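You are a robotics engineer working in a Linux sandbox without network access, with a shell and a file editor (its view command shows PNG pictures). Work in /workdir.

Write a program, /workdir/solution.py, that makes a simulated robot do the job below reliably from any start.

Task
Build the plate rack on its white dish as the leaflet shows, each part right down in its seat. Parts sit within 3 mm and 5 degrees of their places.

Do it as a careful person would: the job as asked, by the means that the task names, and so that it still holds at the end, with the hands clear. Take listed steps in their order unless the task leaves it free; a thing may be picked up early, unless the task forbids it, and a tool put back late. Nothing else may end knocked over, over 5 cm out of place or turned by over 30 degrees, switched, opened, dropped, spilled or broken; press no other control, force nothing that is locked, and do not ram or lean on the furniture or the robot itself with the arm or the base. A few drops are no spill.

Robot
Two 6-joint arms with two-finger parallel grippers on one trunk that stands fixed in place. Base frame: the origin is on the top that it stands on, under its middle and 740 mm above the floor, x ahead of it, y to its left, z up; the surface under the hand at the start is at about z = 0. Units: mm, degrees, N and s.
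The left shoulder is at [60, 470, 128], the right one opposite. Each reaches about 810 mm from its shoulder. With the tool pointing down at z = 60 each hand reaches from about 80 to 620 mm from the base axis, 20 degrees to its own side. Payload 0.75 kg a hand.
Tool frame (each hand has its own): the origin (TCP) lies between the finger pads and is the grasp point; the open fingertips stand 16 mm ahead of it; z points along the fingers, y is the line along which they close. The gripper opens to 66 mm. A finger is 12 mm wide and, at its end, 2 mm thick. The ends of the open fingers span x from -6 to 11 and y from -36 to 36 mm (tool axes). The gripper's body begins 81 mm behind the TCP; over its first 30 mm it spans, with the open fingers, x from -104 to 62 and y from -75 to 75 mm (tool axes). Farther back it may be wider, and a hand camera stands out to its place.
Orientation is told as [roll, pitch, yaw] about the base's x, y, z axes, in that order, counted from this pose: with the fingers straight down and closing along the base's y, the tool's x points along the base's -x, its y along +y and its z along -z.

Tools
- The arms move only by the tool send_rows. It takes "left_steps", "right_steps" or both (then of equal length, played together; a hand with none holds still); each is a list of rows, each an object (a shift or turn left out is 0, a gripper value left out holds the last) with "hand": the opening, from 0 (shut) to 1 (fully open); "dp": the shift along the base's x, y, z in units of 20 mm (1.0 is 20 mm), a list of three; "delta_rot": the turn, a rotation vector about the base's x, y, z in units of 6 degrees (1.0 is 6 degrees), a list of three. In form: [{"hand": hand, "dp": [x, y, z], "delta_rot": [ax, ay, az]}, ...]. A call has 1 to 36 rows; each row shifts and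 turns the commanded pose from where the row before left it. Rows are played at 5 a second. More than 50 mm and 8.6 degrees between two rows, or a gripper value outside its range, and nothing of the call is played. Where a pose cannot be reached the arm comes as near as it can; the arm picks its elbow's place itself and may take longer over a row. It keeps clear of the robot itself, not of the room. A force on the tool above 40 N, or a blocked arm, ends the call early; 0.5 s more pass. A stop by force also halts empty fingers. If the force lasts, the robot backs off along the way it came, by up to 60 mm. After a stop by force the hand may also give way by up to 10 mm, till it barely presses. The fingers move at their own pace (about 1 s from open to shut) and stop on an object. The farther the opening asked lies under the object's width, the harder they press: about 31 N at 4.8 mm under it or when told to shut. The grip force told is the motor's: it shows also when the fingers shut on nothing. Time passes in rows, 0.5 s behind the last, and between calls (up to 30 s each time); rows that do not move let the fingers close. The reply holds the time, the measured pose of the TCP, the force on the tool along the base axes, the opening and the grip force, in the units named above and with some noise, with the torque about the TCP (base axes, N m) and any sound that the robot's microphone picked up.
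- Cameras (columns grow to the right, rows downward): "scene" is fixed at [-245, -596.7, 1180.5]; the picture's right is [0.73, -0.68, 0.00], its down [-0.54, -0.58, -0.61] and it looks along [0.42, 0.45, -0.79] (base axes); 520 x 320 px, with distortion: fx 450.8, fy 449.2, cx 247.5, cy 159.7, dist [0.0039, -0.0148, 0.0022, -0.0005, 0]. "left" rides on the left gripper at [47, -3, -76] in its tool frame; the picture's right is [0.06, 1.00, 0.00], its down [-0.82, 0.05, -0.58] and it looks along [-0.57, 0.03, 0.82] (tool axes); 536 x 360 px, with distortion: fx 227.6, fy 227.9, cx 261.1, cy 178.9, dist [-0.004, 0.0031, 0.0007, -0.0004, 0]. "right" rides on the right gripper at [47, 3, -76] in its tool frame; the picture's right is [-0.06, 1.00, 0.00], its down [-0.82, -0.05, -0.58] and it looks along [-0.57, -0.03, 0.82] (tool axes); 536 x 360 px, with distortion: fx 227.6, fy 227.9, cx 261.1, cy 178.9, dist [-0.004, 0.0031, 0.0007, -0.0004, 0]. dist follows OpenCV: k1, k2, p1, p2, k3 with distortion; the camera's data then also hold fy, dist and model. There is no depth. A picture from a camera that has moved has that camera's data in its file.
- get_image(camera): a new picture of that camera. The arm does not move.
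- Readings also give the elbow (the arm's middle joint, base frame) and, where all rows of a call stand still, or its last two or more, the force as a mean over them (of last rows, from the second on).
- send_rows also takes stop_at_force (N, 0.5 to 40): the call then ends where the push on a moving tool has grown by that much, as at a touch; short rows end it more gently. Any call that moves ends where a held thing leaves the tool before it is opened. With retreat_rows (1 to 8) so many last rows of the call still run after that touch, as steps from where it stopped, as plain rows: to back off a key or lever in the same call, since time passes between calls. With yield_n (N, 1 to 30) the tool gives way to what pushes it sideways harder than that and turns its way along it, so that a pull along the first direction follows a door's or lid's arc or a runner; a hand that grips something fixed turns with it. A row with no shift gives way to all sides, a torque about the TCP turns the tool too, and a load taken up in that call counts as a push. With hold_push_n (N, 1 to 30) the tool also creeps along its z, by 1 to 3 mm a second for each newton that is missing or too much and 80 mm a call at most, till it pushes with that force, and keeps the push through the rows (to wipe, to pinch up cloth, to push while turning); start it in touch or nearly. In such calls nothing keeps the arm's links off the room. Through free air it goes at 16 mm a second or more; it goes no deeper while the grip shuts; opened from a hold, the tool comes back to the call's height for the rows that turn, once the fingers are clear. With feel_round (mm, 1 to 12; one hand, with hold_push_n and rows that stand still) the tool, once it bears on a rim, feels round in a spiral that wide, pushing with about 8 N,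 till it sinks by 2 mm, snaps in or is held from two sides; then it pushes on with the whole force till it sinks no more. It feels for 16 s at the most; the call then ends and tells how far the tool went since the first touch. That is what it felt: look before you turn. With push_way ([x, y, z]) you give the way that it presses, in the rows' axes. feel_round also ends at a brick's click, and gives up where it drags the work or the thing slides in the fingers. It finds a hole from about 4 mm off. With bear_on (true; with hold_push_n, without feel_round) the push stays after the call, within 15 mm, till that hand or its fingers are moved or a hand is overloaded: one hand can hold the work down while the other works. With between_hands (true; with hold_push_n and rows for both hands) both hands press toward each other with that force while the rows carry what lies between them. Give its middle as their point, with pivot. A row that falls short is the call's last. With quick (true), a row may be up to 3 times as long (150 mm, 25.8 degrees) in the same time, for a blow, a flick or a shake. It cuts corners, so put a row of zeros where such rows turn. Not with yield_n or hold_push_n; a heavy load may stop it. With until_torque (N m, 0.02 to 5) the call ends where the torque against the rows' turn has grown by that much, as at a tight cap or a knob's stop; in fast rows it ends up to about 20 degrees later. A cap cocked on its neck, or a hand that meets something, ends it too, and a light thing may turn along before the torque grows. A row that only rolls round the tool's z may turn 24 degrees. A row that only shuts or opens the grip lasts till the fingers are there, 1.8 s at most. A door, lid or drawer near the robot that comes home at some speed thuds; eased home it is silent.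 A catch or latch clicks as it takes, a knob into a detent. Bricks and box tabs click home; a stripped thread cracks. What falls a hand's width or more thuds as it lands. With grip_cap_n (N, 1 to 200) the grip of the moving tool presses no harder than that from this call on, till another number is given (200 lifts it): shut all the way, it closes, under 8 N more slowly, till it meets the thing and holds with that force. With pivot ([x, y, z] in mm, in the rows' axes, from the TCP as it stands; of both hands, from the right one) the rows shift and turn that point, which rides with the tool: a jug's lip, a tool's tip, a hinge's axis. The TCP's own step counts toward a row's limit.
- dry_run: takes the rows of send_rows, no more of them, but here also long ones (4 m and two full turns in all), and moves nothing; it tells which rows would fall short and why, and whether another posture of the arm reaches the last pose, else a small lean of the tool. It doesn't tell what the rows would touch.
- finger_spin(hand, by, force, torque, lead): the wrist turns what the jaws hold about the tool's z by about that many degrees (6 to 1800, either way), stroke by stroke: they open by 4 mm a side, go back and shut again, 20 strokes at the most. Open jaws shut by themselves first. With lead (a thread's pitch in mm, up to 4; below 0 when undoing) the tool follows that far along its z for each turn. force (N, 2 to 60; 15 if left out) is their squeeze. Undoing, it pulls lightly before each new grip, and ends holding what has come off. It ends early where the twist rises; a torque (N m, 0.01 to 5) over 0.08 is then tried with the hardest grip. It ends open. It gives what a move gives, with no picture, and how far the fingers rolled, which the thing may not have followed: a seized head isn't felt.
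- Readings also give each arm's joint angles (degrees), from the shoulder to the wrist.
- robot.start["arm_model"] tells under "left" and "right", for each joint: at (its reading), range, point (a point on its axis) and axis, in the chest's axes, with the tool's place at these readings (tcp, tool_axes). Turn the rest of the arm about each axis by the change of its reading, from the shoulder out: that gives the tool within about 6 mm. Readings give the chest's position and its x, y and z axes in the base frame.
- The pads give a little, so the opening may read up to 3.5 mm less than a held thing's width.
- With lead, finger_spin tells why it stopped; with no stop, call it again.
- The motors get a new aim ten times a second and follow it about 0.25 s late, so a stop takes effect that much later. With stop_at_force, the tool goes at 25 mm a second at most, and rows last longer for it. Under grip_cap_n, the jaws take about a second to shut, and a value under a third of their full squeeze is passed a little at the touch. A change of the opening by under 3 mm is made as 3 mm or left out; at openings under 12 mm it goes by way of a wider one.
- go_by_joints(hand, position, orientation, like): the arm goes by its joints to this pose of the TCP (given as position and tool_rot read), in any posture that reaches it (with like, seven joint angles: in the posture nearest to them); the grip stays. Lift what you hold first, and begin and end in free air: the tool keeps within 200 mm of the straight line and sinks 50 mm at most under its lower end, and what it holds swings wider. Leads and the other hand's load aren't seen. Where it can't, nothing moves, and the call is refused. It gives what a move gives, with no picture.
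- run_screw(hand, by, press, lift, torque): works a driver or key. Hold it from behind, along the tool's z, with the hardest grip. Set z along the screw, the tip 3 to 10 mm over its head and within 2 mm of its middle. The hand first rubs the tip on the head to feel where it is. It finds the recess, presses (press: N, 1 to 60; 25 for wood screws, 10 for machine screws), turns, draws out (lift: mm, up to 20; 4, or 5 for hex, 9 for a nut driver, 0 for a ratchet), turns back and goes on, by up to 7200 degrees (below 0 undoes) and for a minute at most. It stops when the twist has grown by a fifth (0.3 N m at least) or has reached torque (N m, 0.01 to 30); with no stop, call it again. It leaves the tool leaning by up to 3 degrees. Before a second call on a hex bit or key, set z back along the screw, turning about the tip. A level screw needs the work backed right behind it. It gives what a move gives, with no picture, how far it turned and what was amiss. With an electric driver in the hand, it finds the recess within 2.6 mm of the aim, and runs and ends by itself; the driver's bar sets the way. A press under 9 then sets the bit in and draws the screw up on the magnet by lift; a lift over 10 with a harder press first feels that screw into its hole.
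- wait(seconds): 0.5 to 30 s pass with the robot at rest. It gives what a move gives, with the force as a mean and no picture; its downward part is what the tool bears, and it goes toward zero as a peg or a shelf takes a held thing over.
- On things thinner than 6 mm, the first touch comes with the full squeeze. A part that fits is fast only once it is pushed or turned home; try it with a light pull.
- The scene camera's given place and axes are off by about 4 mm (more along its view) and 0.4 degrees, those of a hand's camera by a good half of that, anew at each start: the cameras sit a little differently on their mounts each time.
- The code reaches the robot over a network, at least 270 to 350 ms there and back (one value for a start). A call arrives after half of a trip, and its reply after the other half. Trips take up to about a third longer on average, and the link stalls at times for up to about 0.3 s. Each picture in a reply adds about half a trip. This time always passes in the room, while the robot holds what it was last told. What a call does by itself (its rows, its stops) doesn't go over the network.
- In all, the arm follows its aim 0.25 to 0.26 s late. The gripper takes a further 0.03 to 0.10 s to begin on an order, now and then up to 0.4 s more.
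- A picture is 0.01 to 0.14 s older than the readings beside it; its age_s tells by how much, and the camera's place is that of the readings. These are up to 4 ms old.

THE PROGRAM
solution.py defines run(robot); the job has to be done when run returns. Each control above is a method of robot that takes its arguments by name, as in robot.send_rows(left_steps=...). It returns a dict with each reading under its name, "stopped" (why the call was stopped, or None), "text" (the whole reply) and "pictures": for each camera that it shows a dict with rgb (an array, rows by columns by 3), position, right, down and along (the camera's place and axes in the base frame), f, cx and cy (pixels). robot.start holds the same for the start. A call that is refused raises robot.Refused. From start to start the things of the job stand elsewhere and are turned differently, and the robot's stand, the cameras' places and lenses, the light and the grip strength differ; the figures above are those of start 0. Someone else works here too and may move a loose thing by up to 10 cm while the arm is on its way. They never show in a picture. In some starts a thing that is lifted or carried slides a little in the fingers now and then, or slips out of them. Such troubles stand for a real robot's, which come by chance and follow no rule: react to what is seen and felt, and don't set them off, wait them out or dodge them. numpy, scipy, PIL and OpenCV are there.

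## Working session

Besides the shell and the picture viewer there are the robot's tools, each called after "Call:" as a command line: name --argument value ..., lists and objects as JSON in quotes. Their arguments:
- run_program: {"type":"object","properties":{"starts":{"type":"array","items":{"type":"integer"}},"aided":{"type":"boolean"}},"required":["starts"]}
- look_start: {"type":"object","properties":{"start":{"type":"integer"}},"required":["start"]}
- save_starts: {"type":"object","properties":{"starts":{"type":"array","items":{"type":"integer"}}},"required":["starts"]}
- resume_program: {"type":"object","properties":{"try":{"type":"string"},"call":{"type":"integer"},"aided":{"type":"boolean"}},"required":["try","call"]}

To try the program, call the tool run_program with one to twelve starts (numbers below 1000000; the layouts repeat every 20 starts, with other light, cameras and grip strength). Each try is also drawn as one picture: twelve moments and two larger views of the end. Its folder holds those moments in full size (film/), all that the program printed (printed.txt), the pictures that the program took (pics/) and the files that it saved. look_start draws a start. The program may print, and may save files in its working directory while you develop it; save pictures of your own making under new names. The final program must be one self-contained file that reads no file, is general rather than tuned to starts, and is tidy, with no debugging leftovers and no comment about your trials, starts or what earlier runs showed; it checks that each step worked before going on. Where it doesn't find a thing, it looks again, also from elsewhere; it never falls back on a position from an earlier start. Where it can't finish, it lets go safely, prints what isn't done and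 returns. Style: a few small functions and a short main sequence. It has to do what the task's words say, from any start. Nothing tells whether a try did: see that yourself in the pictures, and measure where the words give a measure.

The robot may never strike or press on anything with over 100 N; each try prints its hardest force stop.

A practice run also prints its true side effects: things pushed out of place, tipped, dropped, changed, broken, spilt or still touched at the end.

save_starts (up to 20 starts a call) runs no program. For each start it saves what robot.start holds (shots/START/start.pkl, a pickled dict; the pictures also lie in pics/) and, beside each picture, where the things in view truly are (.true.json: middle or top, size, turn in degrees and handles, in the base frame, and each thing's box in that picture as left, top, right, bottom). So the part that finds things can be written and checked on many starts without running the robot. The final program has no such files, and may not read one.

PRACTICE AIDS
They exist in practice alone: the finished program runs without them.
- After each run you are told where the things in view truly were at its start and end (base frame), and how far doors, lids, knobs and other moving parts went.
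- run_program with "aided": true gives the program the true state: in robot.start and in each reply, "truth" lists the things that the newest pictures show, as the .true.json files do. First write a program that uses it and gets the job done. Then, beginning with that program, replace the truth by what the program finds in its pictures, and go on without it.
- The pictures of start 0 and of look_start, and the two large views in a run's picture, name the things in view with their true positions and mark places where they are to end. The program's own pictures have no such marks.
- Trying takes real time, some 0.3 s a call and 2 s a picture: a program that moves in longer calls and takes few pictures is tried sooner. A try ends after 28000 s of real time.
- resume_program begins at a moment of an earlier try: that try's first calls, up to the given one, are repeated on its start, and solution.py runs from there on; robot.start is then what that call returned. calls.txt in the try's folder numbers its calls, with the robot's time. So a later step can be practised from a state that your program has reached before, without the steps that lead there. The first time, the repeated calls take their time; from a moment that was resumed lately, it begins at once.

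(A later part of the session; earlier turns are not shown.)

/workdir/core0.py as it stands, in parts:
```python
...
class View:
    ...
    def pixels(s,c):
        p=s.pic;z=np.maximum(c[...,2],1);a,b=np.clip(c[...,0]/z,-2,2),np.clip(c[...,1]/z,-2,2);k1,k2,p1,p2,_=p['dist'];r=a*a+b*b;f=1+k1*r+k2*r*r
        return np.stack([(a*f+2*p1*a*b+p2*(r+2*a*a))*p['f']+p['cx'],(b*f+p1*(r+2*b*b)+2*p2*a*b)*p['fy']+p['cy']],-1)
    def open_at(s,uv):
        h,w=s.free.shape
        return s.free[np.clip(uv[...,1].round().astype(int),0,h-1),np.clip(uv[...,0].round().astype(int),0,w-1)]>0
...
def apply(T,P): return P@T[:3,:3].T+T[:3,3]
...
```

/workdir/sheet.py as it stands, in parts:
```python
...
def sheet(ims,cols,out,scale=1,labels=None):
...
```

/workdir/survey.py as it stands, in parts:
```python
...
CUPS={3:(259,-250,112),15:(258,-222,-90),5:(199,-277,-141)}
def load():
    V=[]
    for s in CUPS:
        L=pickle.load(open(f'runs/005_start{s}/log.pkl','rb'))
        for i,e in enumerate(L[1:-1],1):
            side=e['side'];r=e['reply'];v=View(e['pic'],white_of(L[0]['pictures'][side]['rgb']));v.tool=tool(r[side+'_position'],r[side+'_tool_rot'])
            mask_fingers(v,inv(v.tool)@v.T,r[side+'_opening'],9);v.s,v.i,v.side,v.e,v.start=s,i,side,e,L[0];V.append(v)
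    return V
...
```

```bash
cd /workdir && cat survey.py err.py sheet.py
```

```text
from shapes0 import *
from sheet import sheet
import sys,time
rng=np.random.default_rng(0)
def twistJ(view,C,X,n):
    """d(pixel along n)/d(world twist of the point, about origin)"""
    c=apply(inv(C),X);f=view.pic['f']
    g=np.c_[n,-(n*c[:,:2]).sum(1)/c[:,2]]*f/c[:,2:]
    g=g@C[:3,:3].T
    return np.c_[g,np.cross(X,g)]
def move(T,x,about):
    R=rv2R(x[3:]);return pose(about+x[:3]-R@about,R)@T
def gather(view,C,things,reach,skip=()):
    o=[]
    for k,(sh,T) in enumerate(things):
        if k in skip: continue
        v=visible(view,C,things,k)
        if len(v['idx'])==0: continue
        v['pos'],v['score']=candidates(view,v['uv'],v['n'],v['crease'],v['col'],reach);v['k']=np.full(len(v['idx']),k);v['X']=apply(T,v['P']);o.append(v)
    return {a:np.concatenate([v[a] for v in o]) for a in o[0]}
def em(g,off,sg):
    d=g['pos']-off[:,None];w=g['score']*np.exp(-.5*(d/sg)**2);W=w.sum(1)
    return (w*g['pos']).sum(1)/(W+1e-9),W/(W+.15),w.max(1)
def fitcam(view,C,wrist,things,sd,skip):
    for it,(reach,K) in enumerate([(30,6000),(10,3000),(5,0),(3,0)]):
        g=gather(view,C,things,reach,skip);J=-twistJ(view,C,g['X'],g['n']);J[:,3:]-=np.cross(wrist,J[:,:3])
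        x=np.zeros(6);s=sd*(1 if it==0 else .3)
        if K:
            sub=rng.permutation(len(J))[:400];tab=cv2.dilate(g['score'][sub].astype(np.float32),np.ones((1,reach//3|1)));tab=cv2.GaussianBlur(tab,(0,1),reach/5)
            Xs=rng.normal(size=(K,6))*s
            for r in range(4):
                o=np.clip(((Xs@J[sub].T+reach)*2).round().astype(int),0,tab.shape[1]-1)
                sc=tab[np.arange(len(sub)),o].sum(1)-.5*((Xs/s)**2).sum(1)
                top=Xs[np.argsort(-sc)[:30]];x=top[0];Xs=np.vstack([top,top[rng.integers(30,size=K//2)]+rng.normal(size=(K//2,6))*s*.4*.6**r])
        for sg in ([3,2,2,1.5] if K else [1.5,1.2,1,1,.8]):
            t,w,_=em(g,J@x,sg);H=J.T@(J*w[:,None])+np.diag(1/s**2);x=np.linalg.solve(H,J.T@(w*t))
        C=move(C,x,wrist)
    t,w,q=em(g,J@x,.8)
    return C,q.mean(),np.sqrt(np.diag(np.linalg.inv(H)))
CUPS={3:(259,-250,112),15:(258,-222,-90),5:(199,-277,-141)}
def load():
    V=[]
    for s in CUPS:
        L=pickle.load(open(f'runs/005_start{s}/log.pkl','rb'))
        for i,e in enumerate(L[1:-1],1):
            side=e['side'];r=e['reply'];v=View(e['pic'],white_of(L[0]['pictures'][side]['rgb']));v.tool=tool(r[side+'_position'],r[side+'_tool_rot'])
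            mask_fingers(v,inv(v.tool)@v.T,r[side+'_opening'],9);v.s,v.i,v.side,v.e,v.start=s,i,side,e,L[0];V.append(v)
    return V
if __name__=='__main__':
    V=load();S=make(D0);out={}
    for v in V:
        W=world(CUPS[v.s]);things=[(S[n],T) for n,T in W];skip=[k for k,(n,_) in enumerate(W) if n in('hoop','div')]
        t=time.time();wrist=apply(v.tool,np.array([0,0,-200.]))
        best=max((fitcam(v,v.T,wrist,things,np.r_[8,8,8,np.radians([2.5]*3)],skip) for _ in range(3)),key=lambda a:a[1])
        C,q,sd=best;out[v.s,v.i]=C;E=C@inv(v.T)
        print(v.s,v.i,round(q,2),(apply(E,wrist)-wrist).round(1),np.degrees(R2rv(E[:3,:3])).round(1),round(time.time()-t,1))
    pickle.dump(out,open('cams.pkl','wb'))
    things=[(S[n],T) for n,T in world(CUPS[3])]
    sheet([draw(V[i-1],out[3,i],things,2) for i in(1,15,20,35)],2,'v/a.png',.9)
from survey import *
V=load();D,Ws,cams=pickle.load(open('ba.pkl','rb'))
np.set_printoptions(suppress=True,linewidth=200,precision=2)
def skew(p): return np.array([[0,-p[2],p[1]],[p[2],0,-p[0]],[-p[1],p[0],0]])
def feats(v,kin):
    r=v.e['reply'];q=np.radians(np.array(r[v.side+'_joint angles'])[J6]);q,_=kin.ik(v.tool,q);T,J,P=kin.fk(q,True);qc,_=kin.ik(v.e['cmd'],q)
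    A=J[3:].T
    # gravity torque: masses at elbow, wrist, hand
    pts=[(P[1]+P[2])/2,(P[2]+P[4])/2,apply(T,np.array([0,0,-110.]))];ms=[.8,.8,.9];first=[1,2,5]
    tau=np.zeros(6)
    for p,m,f in zip(pts,ms,first):
        for j in range(f+1): tau[j]+=A[j]@np.cross(p-P[j],[0,0,-9.81*m])/1000
    return q,qc,T,J,P,tau
for s in CUPS:
  for side in('left','right'):
    vs=[v for v in V if v.s==s and v.side==side];kin=Kin(vs[0].start,side)
    F=[feats(v,kin) for v in vs];Y=[];B={k:[] for k in('off','mt','mr','grav','lash','gain','base')}
    for v,(q,qc,T,J,P,tau) in zip(vs,F):
        C=cams[v.s,v.i];E=C@inv(v.T);p=apply(v.tool,np.array([0,0,50.]))
        Y.append(np.r_[apply(E,p)-p,R2rv(E[:3,:3])])
        Jp=J.copy();Jp[:3]+=np.cross(J[3:].T,p-T[:3,3]).T
        B['off'].append(Jp*np.radians(1));R=T[:3,:3]
        B['mt'].append(np.vstack([R,0*R]));B['mr'].append(np.vstack([-skew(p-v.T[:3,3])@R,R])*np.radians(.1))
        B['grav'].append((Jp*tau)[:,1:5]*np.radians(1));B['lash'].append(Jp*np.clip((qc-q)/np.radians(.2),-1,1)*np.radians(1));B['gain'].append(Jp*(q-kin.q0)*np.radians(1))
        B['base'].append(np.block([[np.eye(3),-skew(p-P[0])*np.radians(1)],[0*R,np.eye(3)*np.radians(1)]]))
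    Y=np.array(Y);Wt=np.array([1,1,1,200,200,200.])
    for use in (['off','mt','mr'],['off','mt','mr','grav'],['off','mt','mr','grav','lash'],['off','mt','mr','grav','gain'],['off','mt','mr','grav','base'],['off','mt','mr','grav','lash','gain','base']):
        M=np.concatenate([np.array(B[k]) for k in use],2);A=(M*Wt[:,None]).reshape(-1,M.shape[2]);x=np.linalg.solve(A.T@A+np.eye(A.shape[1])*.05,A.T@(Y*Wt).ravel())
        r=Y-M@x;print(s,side,use[3:],'rms',r[:,:3].std(0),np.degrees(r[:,3:]).std(0), x if len(use) in(4,) or use[-1]=='lash' else '')
import pickle,cv2,numpy as np,sys
def sheet(ims,cols,out,scale=1,labels=None):
    o=[]
    for i,m in enumerate(ims):
        m=np.ascontiguousarray(m[:,:,::-1])
        if scale!=1: m=cv2.resize(m,None,fx=scale,fy=scale,interpolation=cv2.INTER_CUBIC if scale>1 else cv2.INTER_AREA)
        if labels: cv2.putText(m,str(labels[i]),(5,16),0,.5,(0,255,255),1)
        o.append(m)
    H=max(m.shape[0] for m in o);W=max(m.shape[1] for m in o)
    o=[np.pad(m,((0,H-m.shape[0]),(0,W-m.shape[1]),(0,0))) for m in o]
    while len(o)%cols: o.append(o[0]*0)
    cv2.imwrite(out,np.vstack([np.hstack(o[i:i+cols]) for i in range(0,len(o),cols)]))
```

View /workdir/start0/pics/000_scene.png

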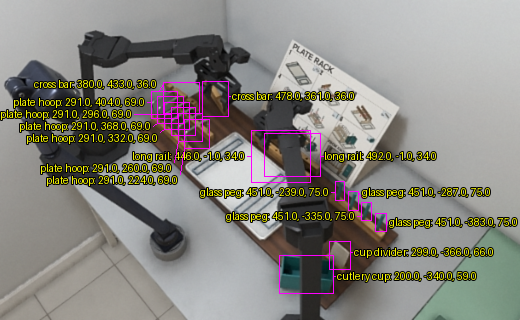

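```bash
cd /workdir && export OMP_NUM_THREADS=1 && cat solution.py | head -80 && cat poses.py && python - <<'E'
import pickle,numpy as np
from sheet import sheet
D,Ws,cams=pickle.load(open('ba.pkl','rb'))
print({k:round(float(v),2) for k,v in D.items()})
L=pickle.load(open('runs/005_start3/log.pkl','rb'))
ims=[L[0]['pictures'][c]['rgb'] for c in('left','right')]+[e['pic']['rgb'] for e in L[1:-1]]
sheet(ims[:20],4,'v/a.png',.85,list(range(-1,19)))
sheet(ims[20:],4,'v/b.png',.85,list(range(19,39)))
for i,e in enumerate(L[1:-1],1): print(i,e['side'],e['reply'][e['side']+'_position'],e['reply'][e['side']+'_tool_rot'])
print(L[0]['arm_model']['left'])
E
```

```text
import numpy as np, cv2, pickle, time
from scipy.spatial.transform import Rotation as Rot
R0 = np.diag([-1.0, 1.0, -1.0])
def pose(p=(0,0,0), R=None):
    T=np.eye(4); T[:3,3]=p
    if R is not None: T[:3,:3]=R
    return T
def rpy2R(rpy): return Rot.from_euler('xyz', rpy, degrees=True).as_matrix() @ R0
def tool(p,rpy): return pose(p,rpy2R(rpy))
def rv2R(v): return cv2.Rodrigues(np.asarray(v,float))[0]
def R2rv(R): return Rot.from_matrix(R).as_rotvec()
J6=[0,1,3,4,5,6]
class Kin:
    def __init__(s,start,side):
        m=start['arm_model'][side]
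        s.q0=np.radians(np.array(m['at'])[J6]); s.lim=np.radians(np.array(m['range'])[J6])
        c=np.array(start['chest position'])
        s.pt=np.array(m['point'])[J6]+c; s.ax=np.array(m['axis'])[J6]; s.ax/=np.linalg.norm(s.ax,axis=1)[:,None]
        u,_,vt=np.linalg.svd(np.array(m['tool_axes']).T)
        s.T0=pose(np.array(m['tcp'])+c,u@vt)
    def fk(s,q,jac=False):
        T=np.eye(4);A=[];P=[]
        for i in range(6):
            A.append(T[:3,:3]@s.ax[i]);P.append(T[:3,:3]@s.pt[i]+T[:3,3])
            R=rv2R(s.ax[i]*(q[i]-s.q0[i]));T=T@pose(s.pt[i]-R@s.pt[i],R)
        T=T@s.T0
        if not jac: return T
        A=np.array(A);P=np.array(P)
        return T,np.vstack([np.cross(A,T[:3,3]-P).T,A.T]),P
    def ik(s,T,q):
        q=np.array(q,float);W=np.array([1,1,1,200,200,200.])
        for _ in range(60):
            F,J,_=s.fk(q,True)
            e=np.r_[T[:3,3]-F[:3,3],R2rv(T[:3,:3]@F[:3,:3].T)]*W
            if np.linalg.norm(e)<1e-3: break
            J=J*W[:,None]
            d=np.linalg.solve(J.T@J+np.eye(6)*4,J.T@e)
            q=np.clip(q+d*min(1,.3/np.abs(d).max()),s.lim[:,0],s.lim[:,1])
        return q,np.linalg.norm(e)
class Arm:
    def __init__(s, robot, side):
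        s.r, s.side = robot, side
        s.last = robot.start; s.kin=Kin(robot.start,side)
        s.cmd = s.read()
    def read(s): return tool(s.last[s.side+'_position'],s.last[s.side+'_tool_rot'])
    def q(s): return np.radians(np.array(s.last[s.side+'_joint angles'])[J6])
    def rows(s, T, hand=None, step=35., ang=8.):
        d = T[:3,3]-s.cmd[:3,3]; rv = np.degrees(R2rv(T[:3,:3]@s.cmd[:3,:3].T))
        n = int(max(1, np.ceil(np.linalg.norm(d)/step), np.ceil(np.linalg.norm(rv)/ang)))
        row = {'dp': list(d/n/20), 'delta_rot': list(rv/n/6)}
        if hand is not None: row['hand'] = hand
        s.cmd=T.copy()
        return [dict(row) for _ in range(n)]
    def go(s, T, hand=None, step=35., **k):
        rows = s.rows(T, hand, step)
        s.last = s.r.send_rows(**{s.side+'_steps': rows}, **k)
        return s.last
def run(robot):
    A=[Arm(robot,'left'),Arm(robot,'right')];LOG=[];rng=np.random.default_rng(1)
    def go(T,n=1):
        R=[a.rows(t) for a,t in zip(A,T)];n=max(n,*map(len,R))
        R=[[{k:list(np.array(v)*len(r)/n) for k,v in r[0].items()}]*n for r in R]
        r=robot.send_rows(left_steps=R[0],right_steps=R[1])
        for a in A: a.last=r
        return n
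    def qq(a): return a.kin.ik(a.read(),a.q())[0]
    for P in (([300,130,170],[0,-10,0]),([290,300,200],[-25,0,0])):
        go([tool(P[0],P[1]),tool(np.array(P[0])*[1,-1,1],np.array(P[1])*[-1,1,-1])])
        base=[a.kin.ik(a.cmd,a.q())[0] for a in A]
        seq=[.4,.8,1.2,1.6,2,2,1.6,1.2,.8,.4,0,-.4,-.8,-.8,0,1,2,0,-2,0]
        seq=[np.full(6,s)*[1,1,-1,1,1,1] for s in seq]+[rng.normal(size=6)*1.0 for _ in range(16)]
        for i,s in enumerate(seq):
            n=go([a.kin.fk(b+np.radians(s)) for a,b in zip(A,base)],1+(i%3==2)*2)
            LOG.append([(s,np.degrees(qq(a)-b),n) for a,b in zip(A,base)])
    pickle.dump(LOG,open('log.pkl','wb'))
LP=[([300,120,200],[0,20,0]),([300,60,150],[0,15,0]),([330,100,110],[0,0,0]),([260,40,110],[0,0,0]),([300,-20,130],[-30,0,0]),([300,130,120],[-20,25,-30]),
([300,60,150],[-20,15,-60]),([330,110,130],[0,20,-90]),([330,110,160],[0,20,0]),([440,60,130],[-25,10,0]),([420,200,190],[0,20,0]),([450,300,170],[0,25,0]),([430,320,130],[0,10,-90]),([420,360,190],[0,15,-60]),
([300,330,200],[0,20,0]),([291,404,165],[-25,0,0]),([291,260,165],[-25,0,0]),([280,330,200],[0,20,-80]),([250,300,250],[0,0,0])]
RP=[([300,-100,200],[0,20,0]),([300,-60,150],[0,15,0]),([320,-110,100],[0,5,0]),([260,-40,110],[0,0,0]),([300,20,130],[30,0,0]),([300,-100,160],[20,25,30]),
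([300,-60,160],[20,15,60]),([330,-110,160],[0,20,90]),([330,-110,160],[0,20,0]),([440,-70,130],[25,10,0]),([460,-60,110],[30,0,0]),([420,-200,200],[0,20,0]),([450,-300,180],[0,10,0]),([430,-320,190],[0,10,80]),
([300,-330,200],[0,25,0]),([299,-366,160],[0,10,90]),([280,-250,170],[0,25,20]),([260,-250,150],[0,15,90]),([250,-300,250],[0,0,0])]
{'fx': 96.29, 'fy': 9.75, 'fw': 3.74, 'b1': -61.06, 'b2': 139.14, 'floor': 20.0, 'ft': 30.09, 'ct': 29.94, 'cx': 66.04, 'cy': -133.29, 'cw': 28.84, 'dx': 107.15, 'dy': 175.83, 'dz': 26.0, 'dr': 4.8, 'bn': 8.36, 'bd': 14.59, 'bh': 80.0, 'br': 5.1, 'rp': 100.0, 'rn': 9.59, 'rd': 10.34, 'hp': 30.0, 'rr': 3.46, 'cupw': 2.75, 'rib': 4.5, 'ribw': 1.76, 'ribd': 4.56, 'ribz': 82.88, 'hl': 106.95, 'hw': 8.2, 'hz': 30.88, 'pl': 94.98, 'pw': 10.09, 'pz': 31.06, 'dl': 30.98, 'dw': 8.89, 'dh': 19.81, 'hr': 10.21, 'x0': 185.48, 'x1': 504.7, 'y0': -431.22, 'y1': 429.3, 'bz': 0.64, 'rz': 1.69}
1 left [299.8, 121.7, 199.4] [0.1, 19.7, 0.3]
2 left [297.1, 63.2, 150.0] [0.3, 15.0, 0.3]
3 left [324.3, 101.4, 102.6] [0.8, 0.5, -0.1]
4 left [256.3, 42.2, 110.7] [0.0, -0.4, -0.3]
5 left [298.4, -18.8, 117.8] [-28.6, 0.4, 0.1]
6 left [298.2, 133.2, 120.6] [-20.2, 25.1, -29.2]
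7 left [297.3, 62.9, 150.0] [-20.7, 15.2, -59.5]
8 left [330.9, 111.3, 120.9] [-2.1, 20.8, -90.1]
9 left [329.8, 108.8, 150.7] [1.0, 20.2, 0.2]
10 left [436.7, 60.4, 127.7] [-24.5, 10.0, 0.6]
11 left [420.7, 199.5, 179.7] [0.4, 20.9, 0.5]
12 left [449.5, 300.1, 164.7] [-0.1, 25.4, 0.7]
13 left [428.5, 321.2, 125.7] [-2.3, 9.9, -89.9]
14 left [417.3, 359.0, 182.3] [-2.1, 15.9, -60.7]
15 left [300.4, 331.0, 201.8] [0.1, 20.5, 0.2]
16 left [288.0, 402.4, 168.8] [-25.5, 0.5, 0.1]
17 left [288.8, 263.4, 165.0] [-25.2, 0.4, 0.3]
18 left [280.6, 327.2, 202.2] [-1.2, 19.7, -79.8]
19 left [250.6, 298.9, 252.2] [-0.1, 0.0, 0.0]
20 right [300.6, -100.8, 200.5] [0.1, 19.6, -0.3]
21 right [296.9, -60.9, 150.5] [0.2, 14.7, 0.1]
22 right [318.1, -110.0, 92.2] [-0.7, 5.8, 0.1]
23 right [259.3, -42.3, 110.5] [0.1, -0.1, 0.0]
24 right [300.0, 18.5, 119.2] [29.0, 0.4, -0.6]
25 right [299.1, -104.4, 161.8] [20.3, 25.3, 29.2]
26 right [299.6, -62.9, 159.8] [21.0, 15.6, 59.2]
27 right [330.7, -111.1, 152.0] [2.3, 20.9, 90.0]
28 right [329.2, -109.9, 152.8] [-0.7, 20.4, -0.4]
29 right [436.8, -73.4, 128.2] [24.8, 10.6, -0.8]
30 right [459.9, -62.5, 96.1] [29.4, 1.4, -0.3]
31 right [418.1, -203.7, 195.2] [0.0, 21.0, -0.6]
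32 right [451.3, -298.7, 174.4] [0.1, 11.2, -0.2]
33 right [430.9, -320.4, 186.8] [2.5, 10.1, 79.9]
34 right [301.1, -329.3, 201.3] [0.3, 25.4, -0.2]
35 right [298.7, -364.9, 163.2] [1.9, 9.8, 90.1]
36 right [276.9, -253.9, 172.4] [0.6, 25.1, 19.9]
37 right [260.0, -249.7, 151.3] [1.9, 15.2, 89.6]
38 right [248.5, -300.5, 250.1] [0.0, 0.4, 0.0]
{'at': [41.11, 9.05, 0.0, 79.22, -0.02, 92.63, 40.87], 'range': [[-175.0, 175.0], [-104.0, 70.0], [0.0, 0.0], [2.0, 178.0], [-175.0, 175.0], [-105.0, 126.0], [-175.0, 175.0]], 'point': [[60.0, 470.0, -48.0], [60.0, 470.0, 0.0], [60.0, 470.0, 0.0], [139.9, 400.3, 286.9], [290.5, 268.9, 293.0], [365.8, 203.2, 296.0], [364.6, 204.3, 191.3]], 'axis': [[0.0, 0.0, -1.0], [0.6575, 0.7535, 0.0], [0.0, 0.0, 0.0], [0.6575, 0.7535, 0.0], [-0.7531, 0.6572, -0.0302], [0.6575, 0.7535, 0.0003], [0.0116, -0.0106, 0.9999]], 'slides': [False, False, False, False, False, False, False], 'tcp': [363.5, 205.3, 96.3], 'tool_axes': [[-0.9999, 0.0033, 0.0109], [0.0034, 0.9999, 0.0106], [-0.0109, 0.0106, -0.9999]]}
```

View /workdir/v/a.png

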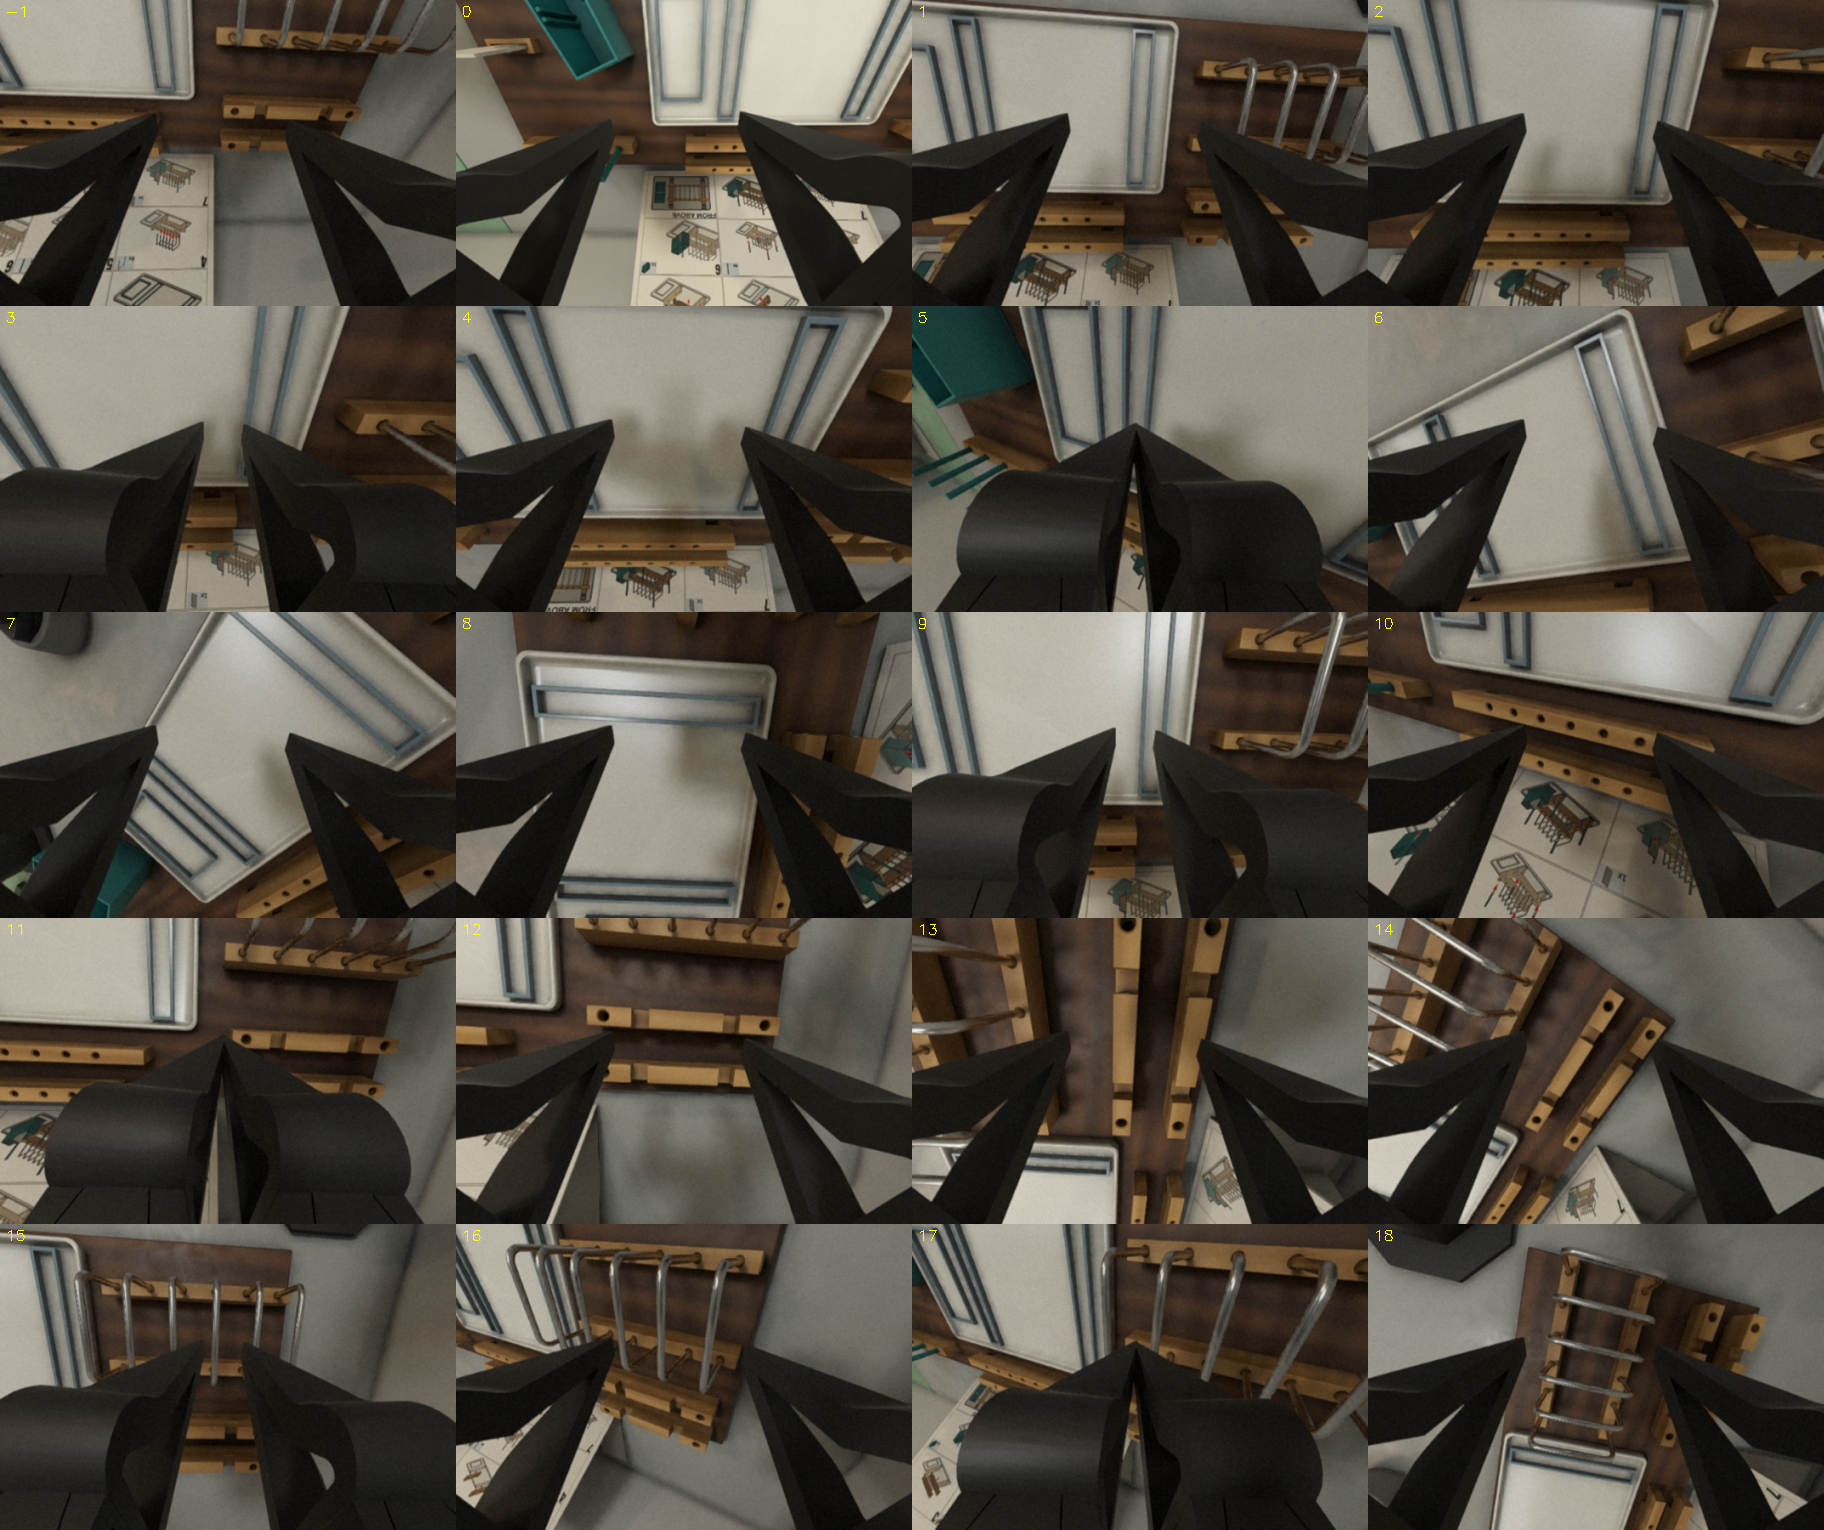

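View /workdir/v/b.png

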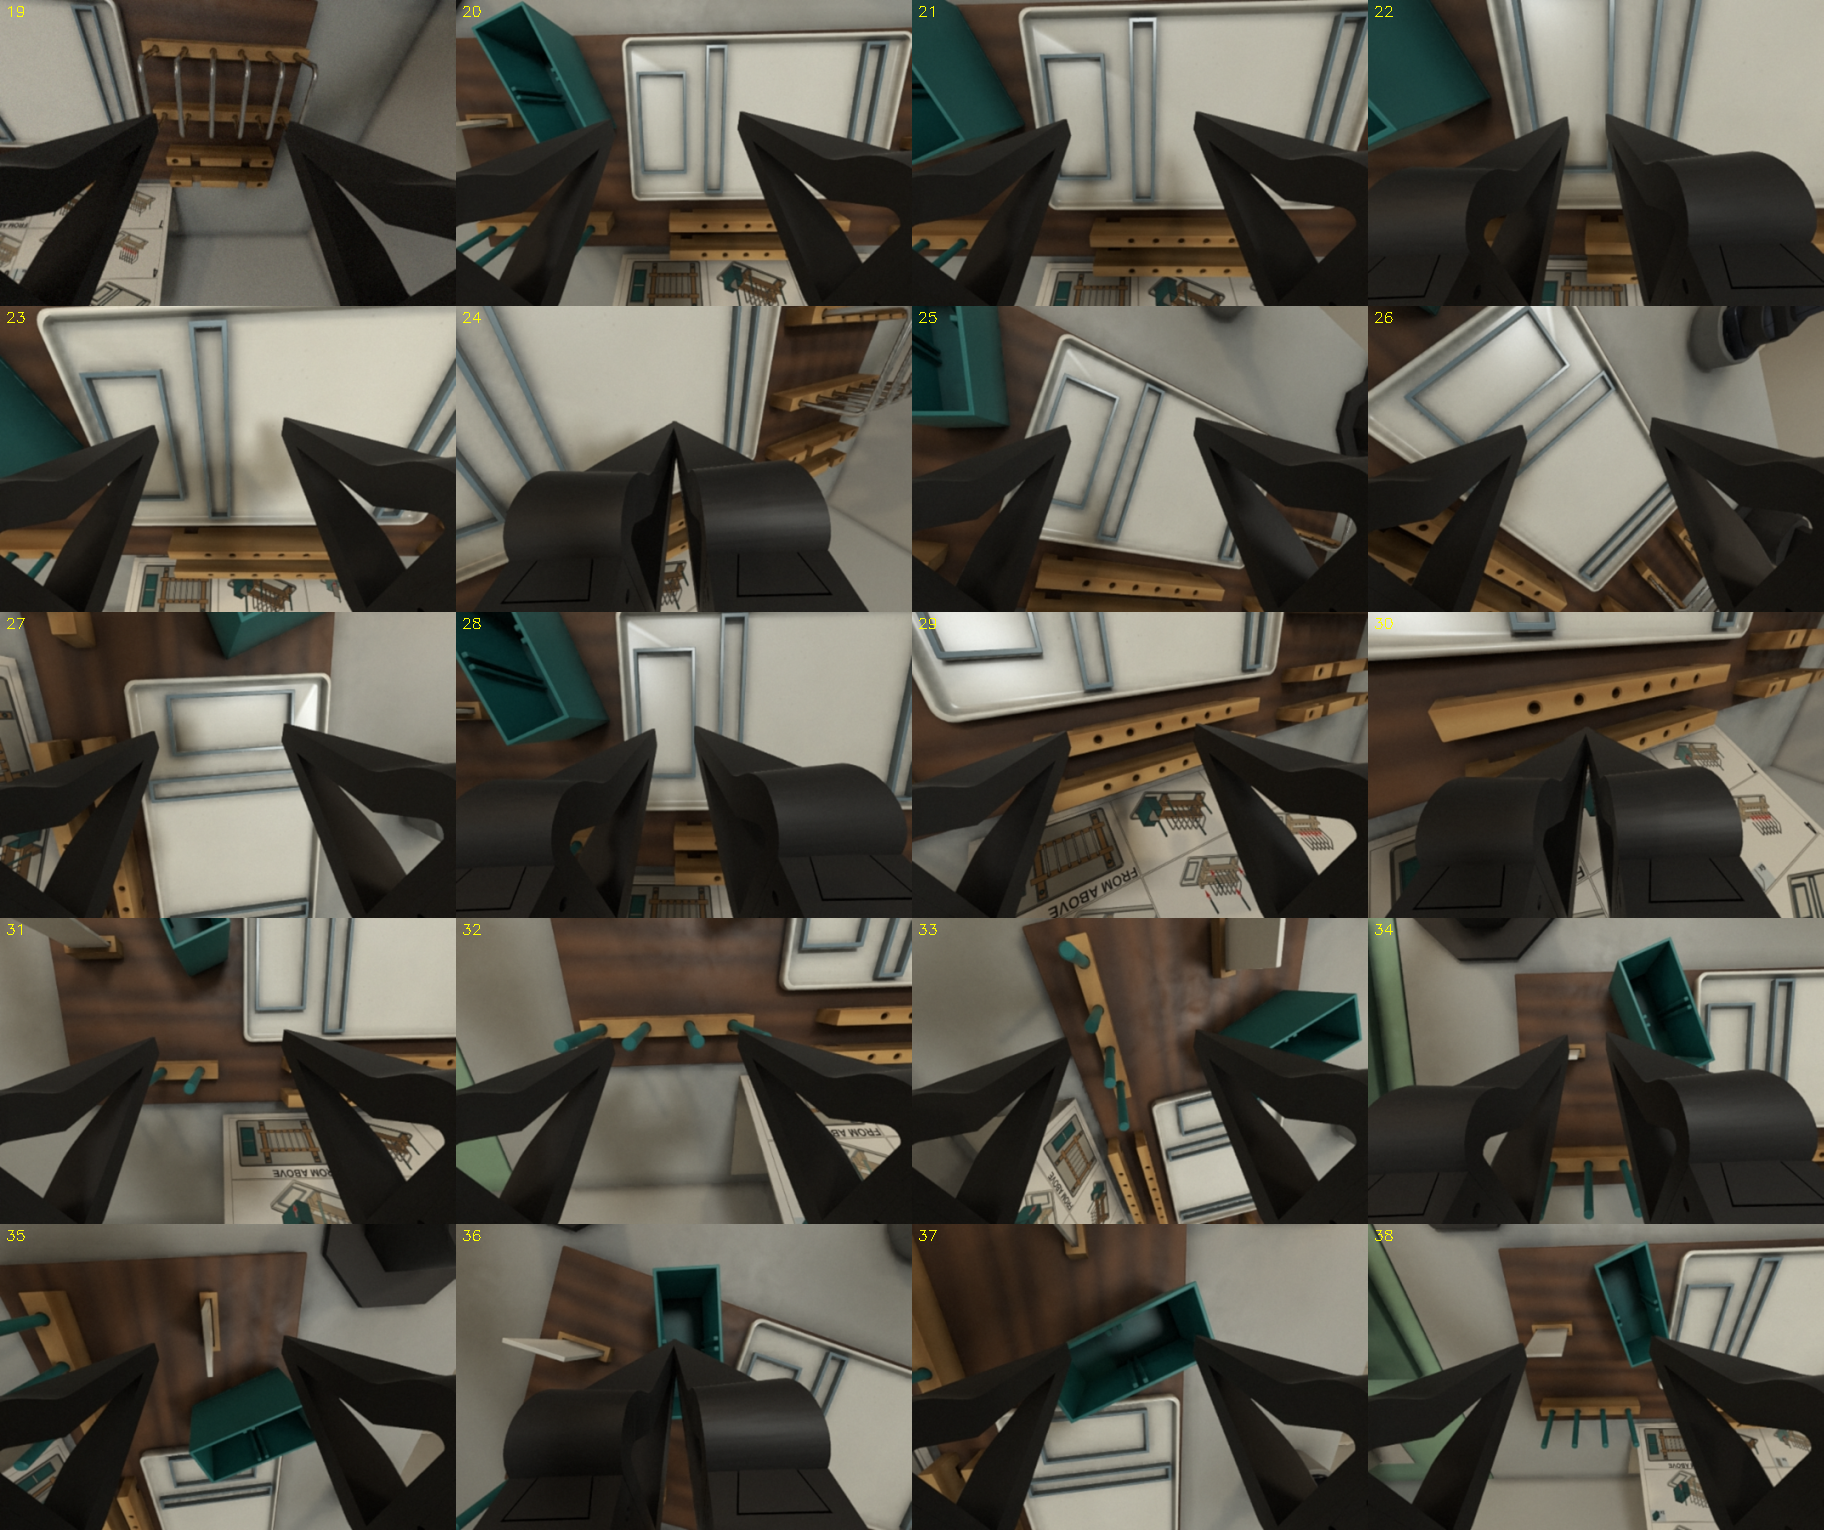

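```bash
cd /workdir && ls shots/3 shots/3/pics; python - <<'E'
import json,glob
for f in sorted(glob.glob('shots/3/**/*scene*.true.json',recursive=True)):
    d=json.load(open(f))
    for t in (d if isinstance(d,list) else d.get('things',d)): print(t)
E
ls v | head -50; cat leaf.py
```

```text
shots/3:
pics
start.pkl

shots/3/pics:
000_left.json
000_left.png
000_left.true.json
000_right.json
000_right.png
000_right.true.json
000_scene.json
000_scene.png
000_scene.true.json
{'name': 'cross bar', 'centre': [421.0, 314.0, 36.0], 'size': [190.0, 18.0, 40.0], 'yaw': -90.0, 'tilt': 0, 'foot_top_z': [16.0, 56.0], 'box': [212, 101, 239, 133]}
{'name': 'cross bar', 'centre': [476.0, 314.0, 36.0], 'size': [190.0, 18.0, 40.0], 'yaw': -90.0, 'tilt': 0, 'foot_top_z': [16.0, 56.0], 'box': [222, 96, 249, 127]}
{'name': 'long rail', 'centre': [446.0, -1.0, 34.0], 'size': [250.0, 16.0, 36.0], 'yaw': -90.0, 'tilt': 0, 'foot_top_z': [16.0, 52.0], 'box': [253, 137, 294, 182]}
{'name': 'long rail', 'centre': [492.0, -1.0, 34.0], 'size': [250.0, 16.0, 36.0], 'yaw': -90.0, 'tilt': 0, 'foot_top_z': [16.0, 52.0], 'box': [284, 156, 303, 177]}
{'name': 'plate hoop', 'centre': [291.0, 404.0, 69.0], 'size': [6.0, 98.0, 99.0], 'yaw': -90.0, 'tilt': 0, 'foot_top_z': [20.0, 119.0], 'box': [178, 99, 199, 120]}
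{'name': 'plate hoop', 'centre': [291.0, 368.0, 69.0], 'size': [6.0, 98.0, 99.0], 'yaw': -90.0, 'tilt': 0, 'foot_top_z': [20.0, 119.0], 'box': [183, 104, 203, 125]}
{'name': 'plate hoop', 'centre': [291.0, 332.0, 69.0], 'size': [6.0, 98.0, 99.0], 'yaw': -90.0, 'tilt': 0, 'foot_top_z': [20.0, 119.0], 'box': [187, 110, 207, 129]}
{'name': 'plate hoop', 'centre': [291.0, 296.0, 69.0], 'size': [6.0, 98.0, 99.0], 'yaw': -90.0, 'tilt': 0, 'foot_top_z': [20.0, 119.0], 'box': [191, 114, 212, 134]}
{'name': 'plate hoop', 'centre': [291.0, 260.0, 69.0], 'size': [6.0, 98.0, 99.0], 'yaw': -90.0, 'tilt': 0, 'foot_top_z': [20.0, 119.0], 'box': [195, 119, 216, 139]}
{'name': 'plate hoop', 'centre': [291.0, 224.0, 69.0], 'size': [6.0, 98.0, 99.0], 'yaw': -90.0, 'tilt': 0, 'foot_top_z': [20.0, 119.0], 'box': [200, 124, 221, 145]}
{'name': 'glass peg', 'centre': [451.0, -239.0, 75.0], 'size': [10.0, 10.0, 110.0], 'yaw': -90.0, 'tilt': 0, 'foot_top_z': [20.0, 130.0], 'box': [311, 181, 316, 196]}
{'name': 'glass peg', 'centre': [451.0, -287.0, 75.0], 'size': [10.0, 10.0, 110.0], 'yaw': -90.0, 'tilt': 0, 'foot_top_z': [20.0, 130.0], 'box': [319, 189, 324, 205]}
{'name': 'glass peg', 'centre': [451.0, -335.0, 75.0], 'size': [10.0, 10.0, 110.0], 'yaw': -90.0, 'tilt': 0, 'foot_top_z': [20.0, 130.0], 'box': [328, 199, 334, 214]}
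{'name': 'glass peg', 'centre': [451.0, -383.0, 75.0], 'size': [10.0, 10.0, 110.0], 'yaw': -90.0, 'tilt': 0, 'foot_top_z': [20.0, 130.0], 'box': [336, 208, 342, 223]}
{'name': 'cutlery cup', 'centre': [259.0, -250.0, 59.0], 'size': [56.0, 130.0, 85.0], 'yaw': 112.0, 'tilt': 0, 'foot_top_z': [16.0, 101.0], 'box': [257, 220, 286, 239]}
{'name': 'cup divider', 'centre': [299.0, -366.0, 66.0], 'size': [49.0, 4.0, 100.0], 'yaw': -90.0, 'tilt': 3, 'foot_top_z': [16.0, 116.0], 'box': [297, 224, 310, 247]}
a.png
b.png
f_left.npy
f_right.npy
from m0 import *
L=pickle.load(open('runs/005_start3/log.pkl','rb'));D,Ws,cams=pickle.load(open('ba.pkl','rb'))
sc=L[0]['pictures']['scene'];S0=pickle.load(open('shots/0/start.pkl','rb'))['pictures']['scene'];S2=pickle.load(open('shots/2/start.pkl','rb'))['pictures']['scene']
def tri(obs):
    r=least_squares(lambda X:np.concatenate([proj(p,T,X)[0]-uv for p,T,uv in obs]),[550,0,100]);return r.x.round(0),r.fun.round(1)
h=lambda x,y:(x/2,y/2)
print('top left',tri([(S0,camT(S0),h(585,79)),(S2,camT(S2),h(637,735-640)),(sc,camT(sc),h(1619-1040,774-640))]))
print('top right',tri([(S0,camT(S0),h(798,214)),(S2,camT(S2),h(801,879-640)),(sc,camT(sc),h(1762-1040,893-640))]))
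print('bot right',tri([(S0,camT(S0),h(702,375)),(S2,camT(S2),h(688,1033-640)),(L[20]['pic'],cams[3,20],(590/3,898/3))]))
```

```bash
cd /workdir && df -h . | tail -1 && export OMP_NUM_THREADS=1 && cat > leaf2.py <<'E'
from survey import *
from scipy.optimize import minimize
V=load();D,Ws,cams=pickle.load(open('ba.pkl','rb'))
def warp(v,x0,sl,yw=0):
    y,z=np.meshgrid(np.arange(-300,220,1.),np.arange(200,-10,-1.))
    X=np.stack([x0+sl*z+yw*y,y,z],-1);c=apply(inv(cams[v.s,v.i]),X);uv=v.pixels(c).astype(np.float32)
    g=cv2.remap(v.img,uv[...,0],uv[...,1],cv2.INTER_LINEAR);m=v.open_at(uv)&(c[...,2]>10)
    return g,m
for s in CUPS:
    vs=[v for v in V if v.s==s and v.i in(10,29,30,1,20,21,31,2,28,9)]
    def cost(p):
        G=[warp(v,p[0],p[1]/100,p[2]/100) for v in vs];A=np.array([g.mean(2)-cv2.GaussianBlur(g.mean(2),(0,0),6) for g,m in G]);M=np.array([m for g,m in G]).astype(float);M[:,170:]=0;M[:,:,:110]=0;M[:,:,420:]=0
        A=A*M;return -((A.sum(0)**2).sum()-(A**2).sum())/((A**2)*(M.sum(0)-1)).sum()
    best=min(((cost([x,sl,0]),x,sl) for x in range(505,560,5) for sl in(15,22,29,36)))
    r=minimize(cost,[best[1],best[2],0],method='Nelder-Mead',options=dict(xatol=.2,fatol=1e-3,initial_simplex=np.array([best[1],best[2],0])+np.r_[np.zeros((1,3)),np.eye(3)*3]));print(s,best,r.x,r.fun)
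p=r.x;G=[warp(v,p[0],p[1]/100,p[2]/100) for v in vs]
im=sum(g*m[...,None] for g,m in G)/(sum(m*1. for g,m in G)[...,None]+1e-6)
sheet([np.clip(im*240,0,255).astype(np.uint8)],1,'v/a.png',2)
E
python leaf2.py
```

```text
/dev/vda        252G  1.6G   80G   2% /
3 (np.float64(-0.6419706281839537), 535, 36) [ 5.23301294e+02  5.99513396e+01 -2.71550471e-02] -0.7703167929408571
15 (np.float64(-0.6613755200098775), 540, 36) [528.3020602   60.72357398   1.98584874] -0.7698139547053358
5 (np.float64(-0.6318881813828847), 540, 29) [5.25987659e+02 6.02733712e+01 5.22254113e-01] -0.78307109464414
```

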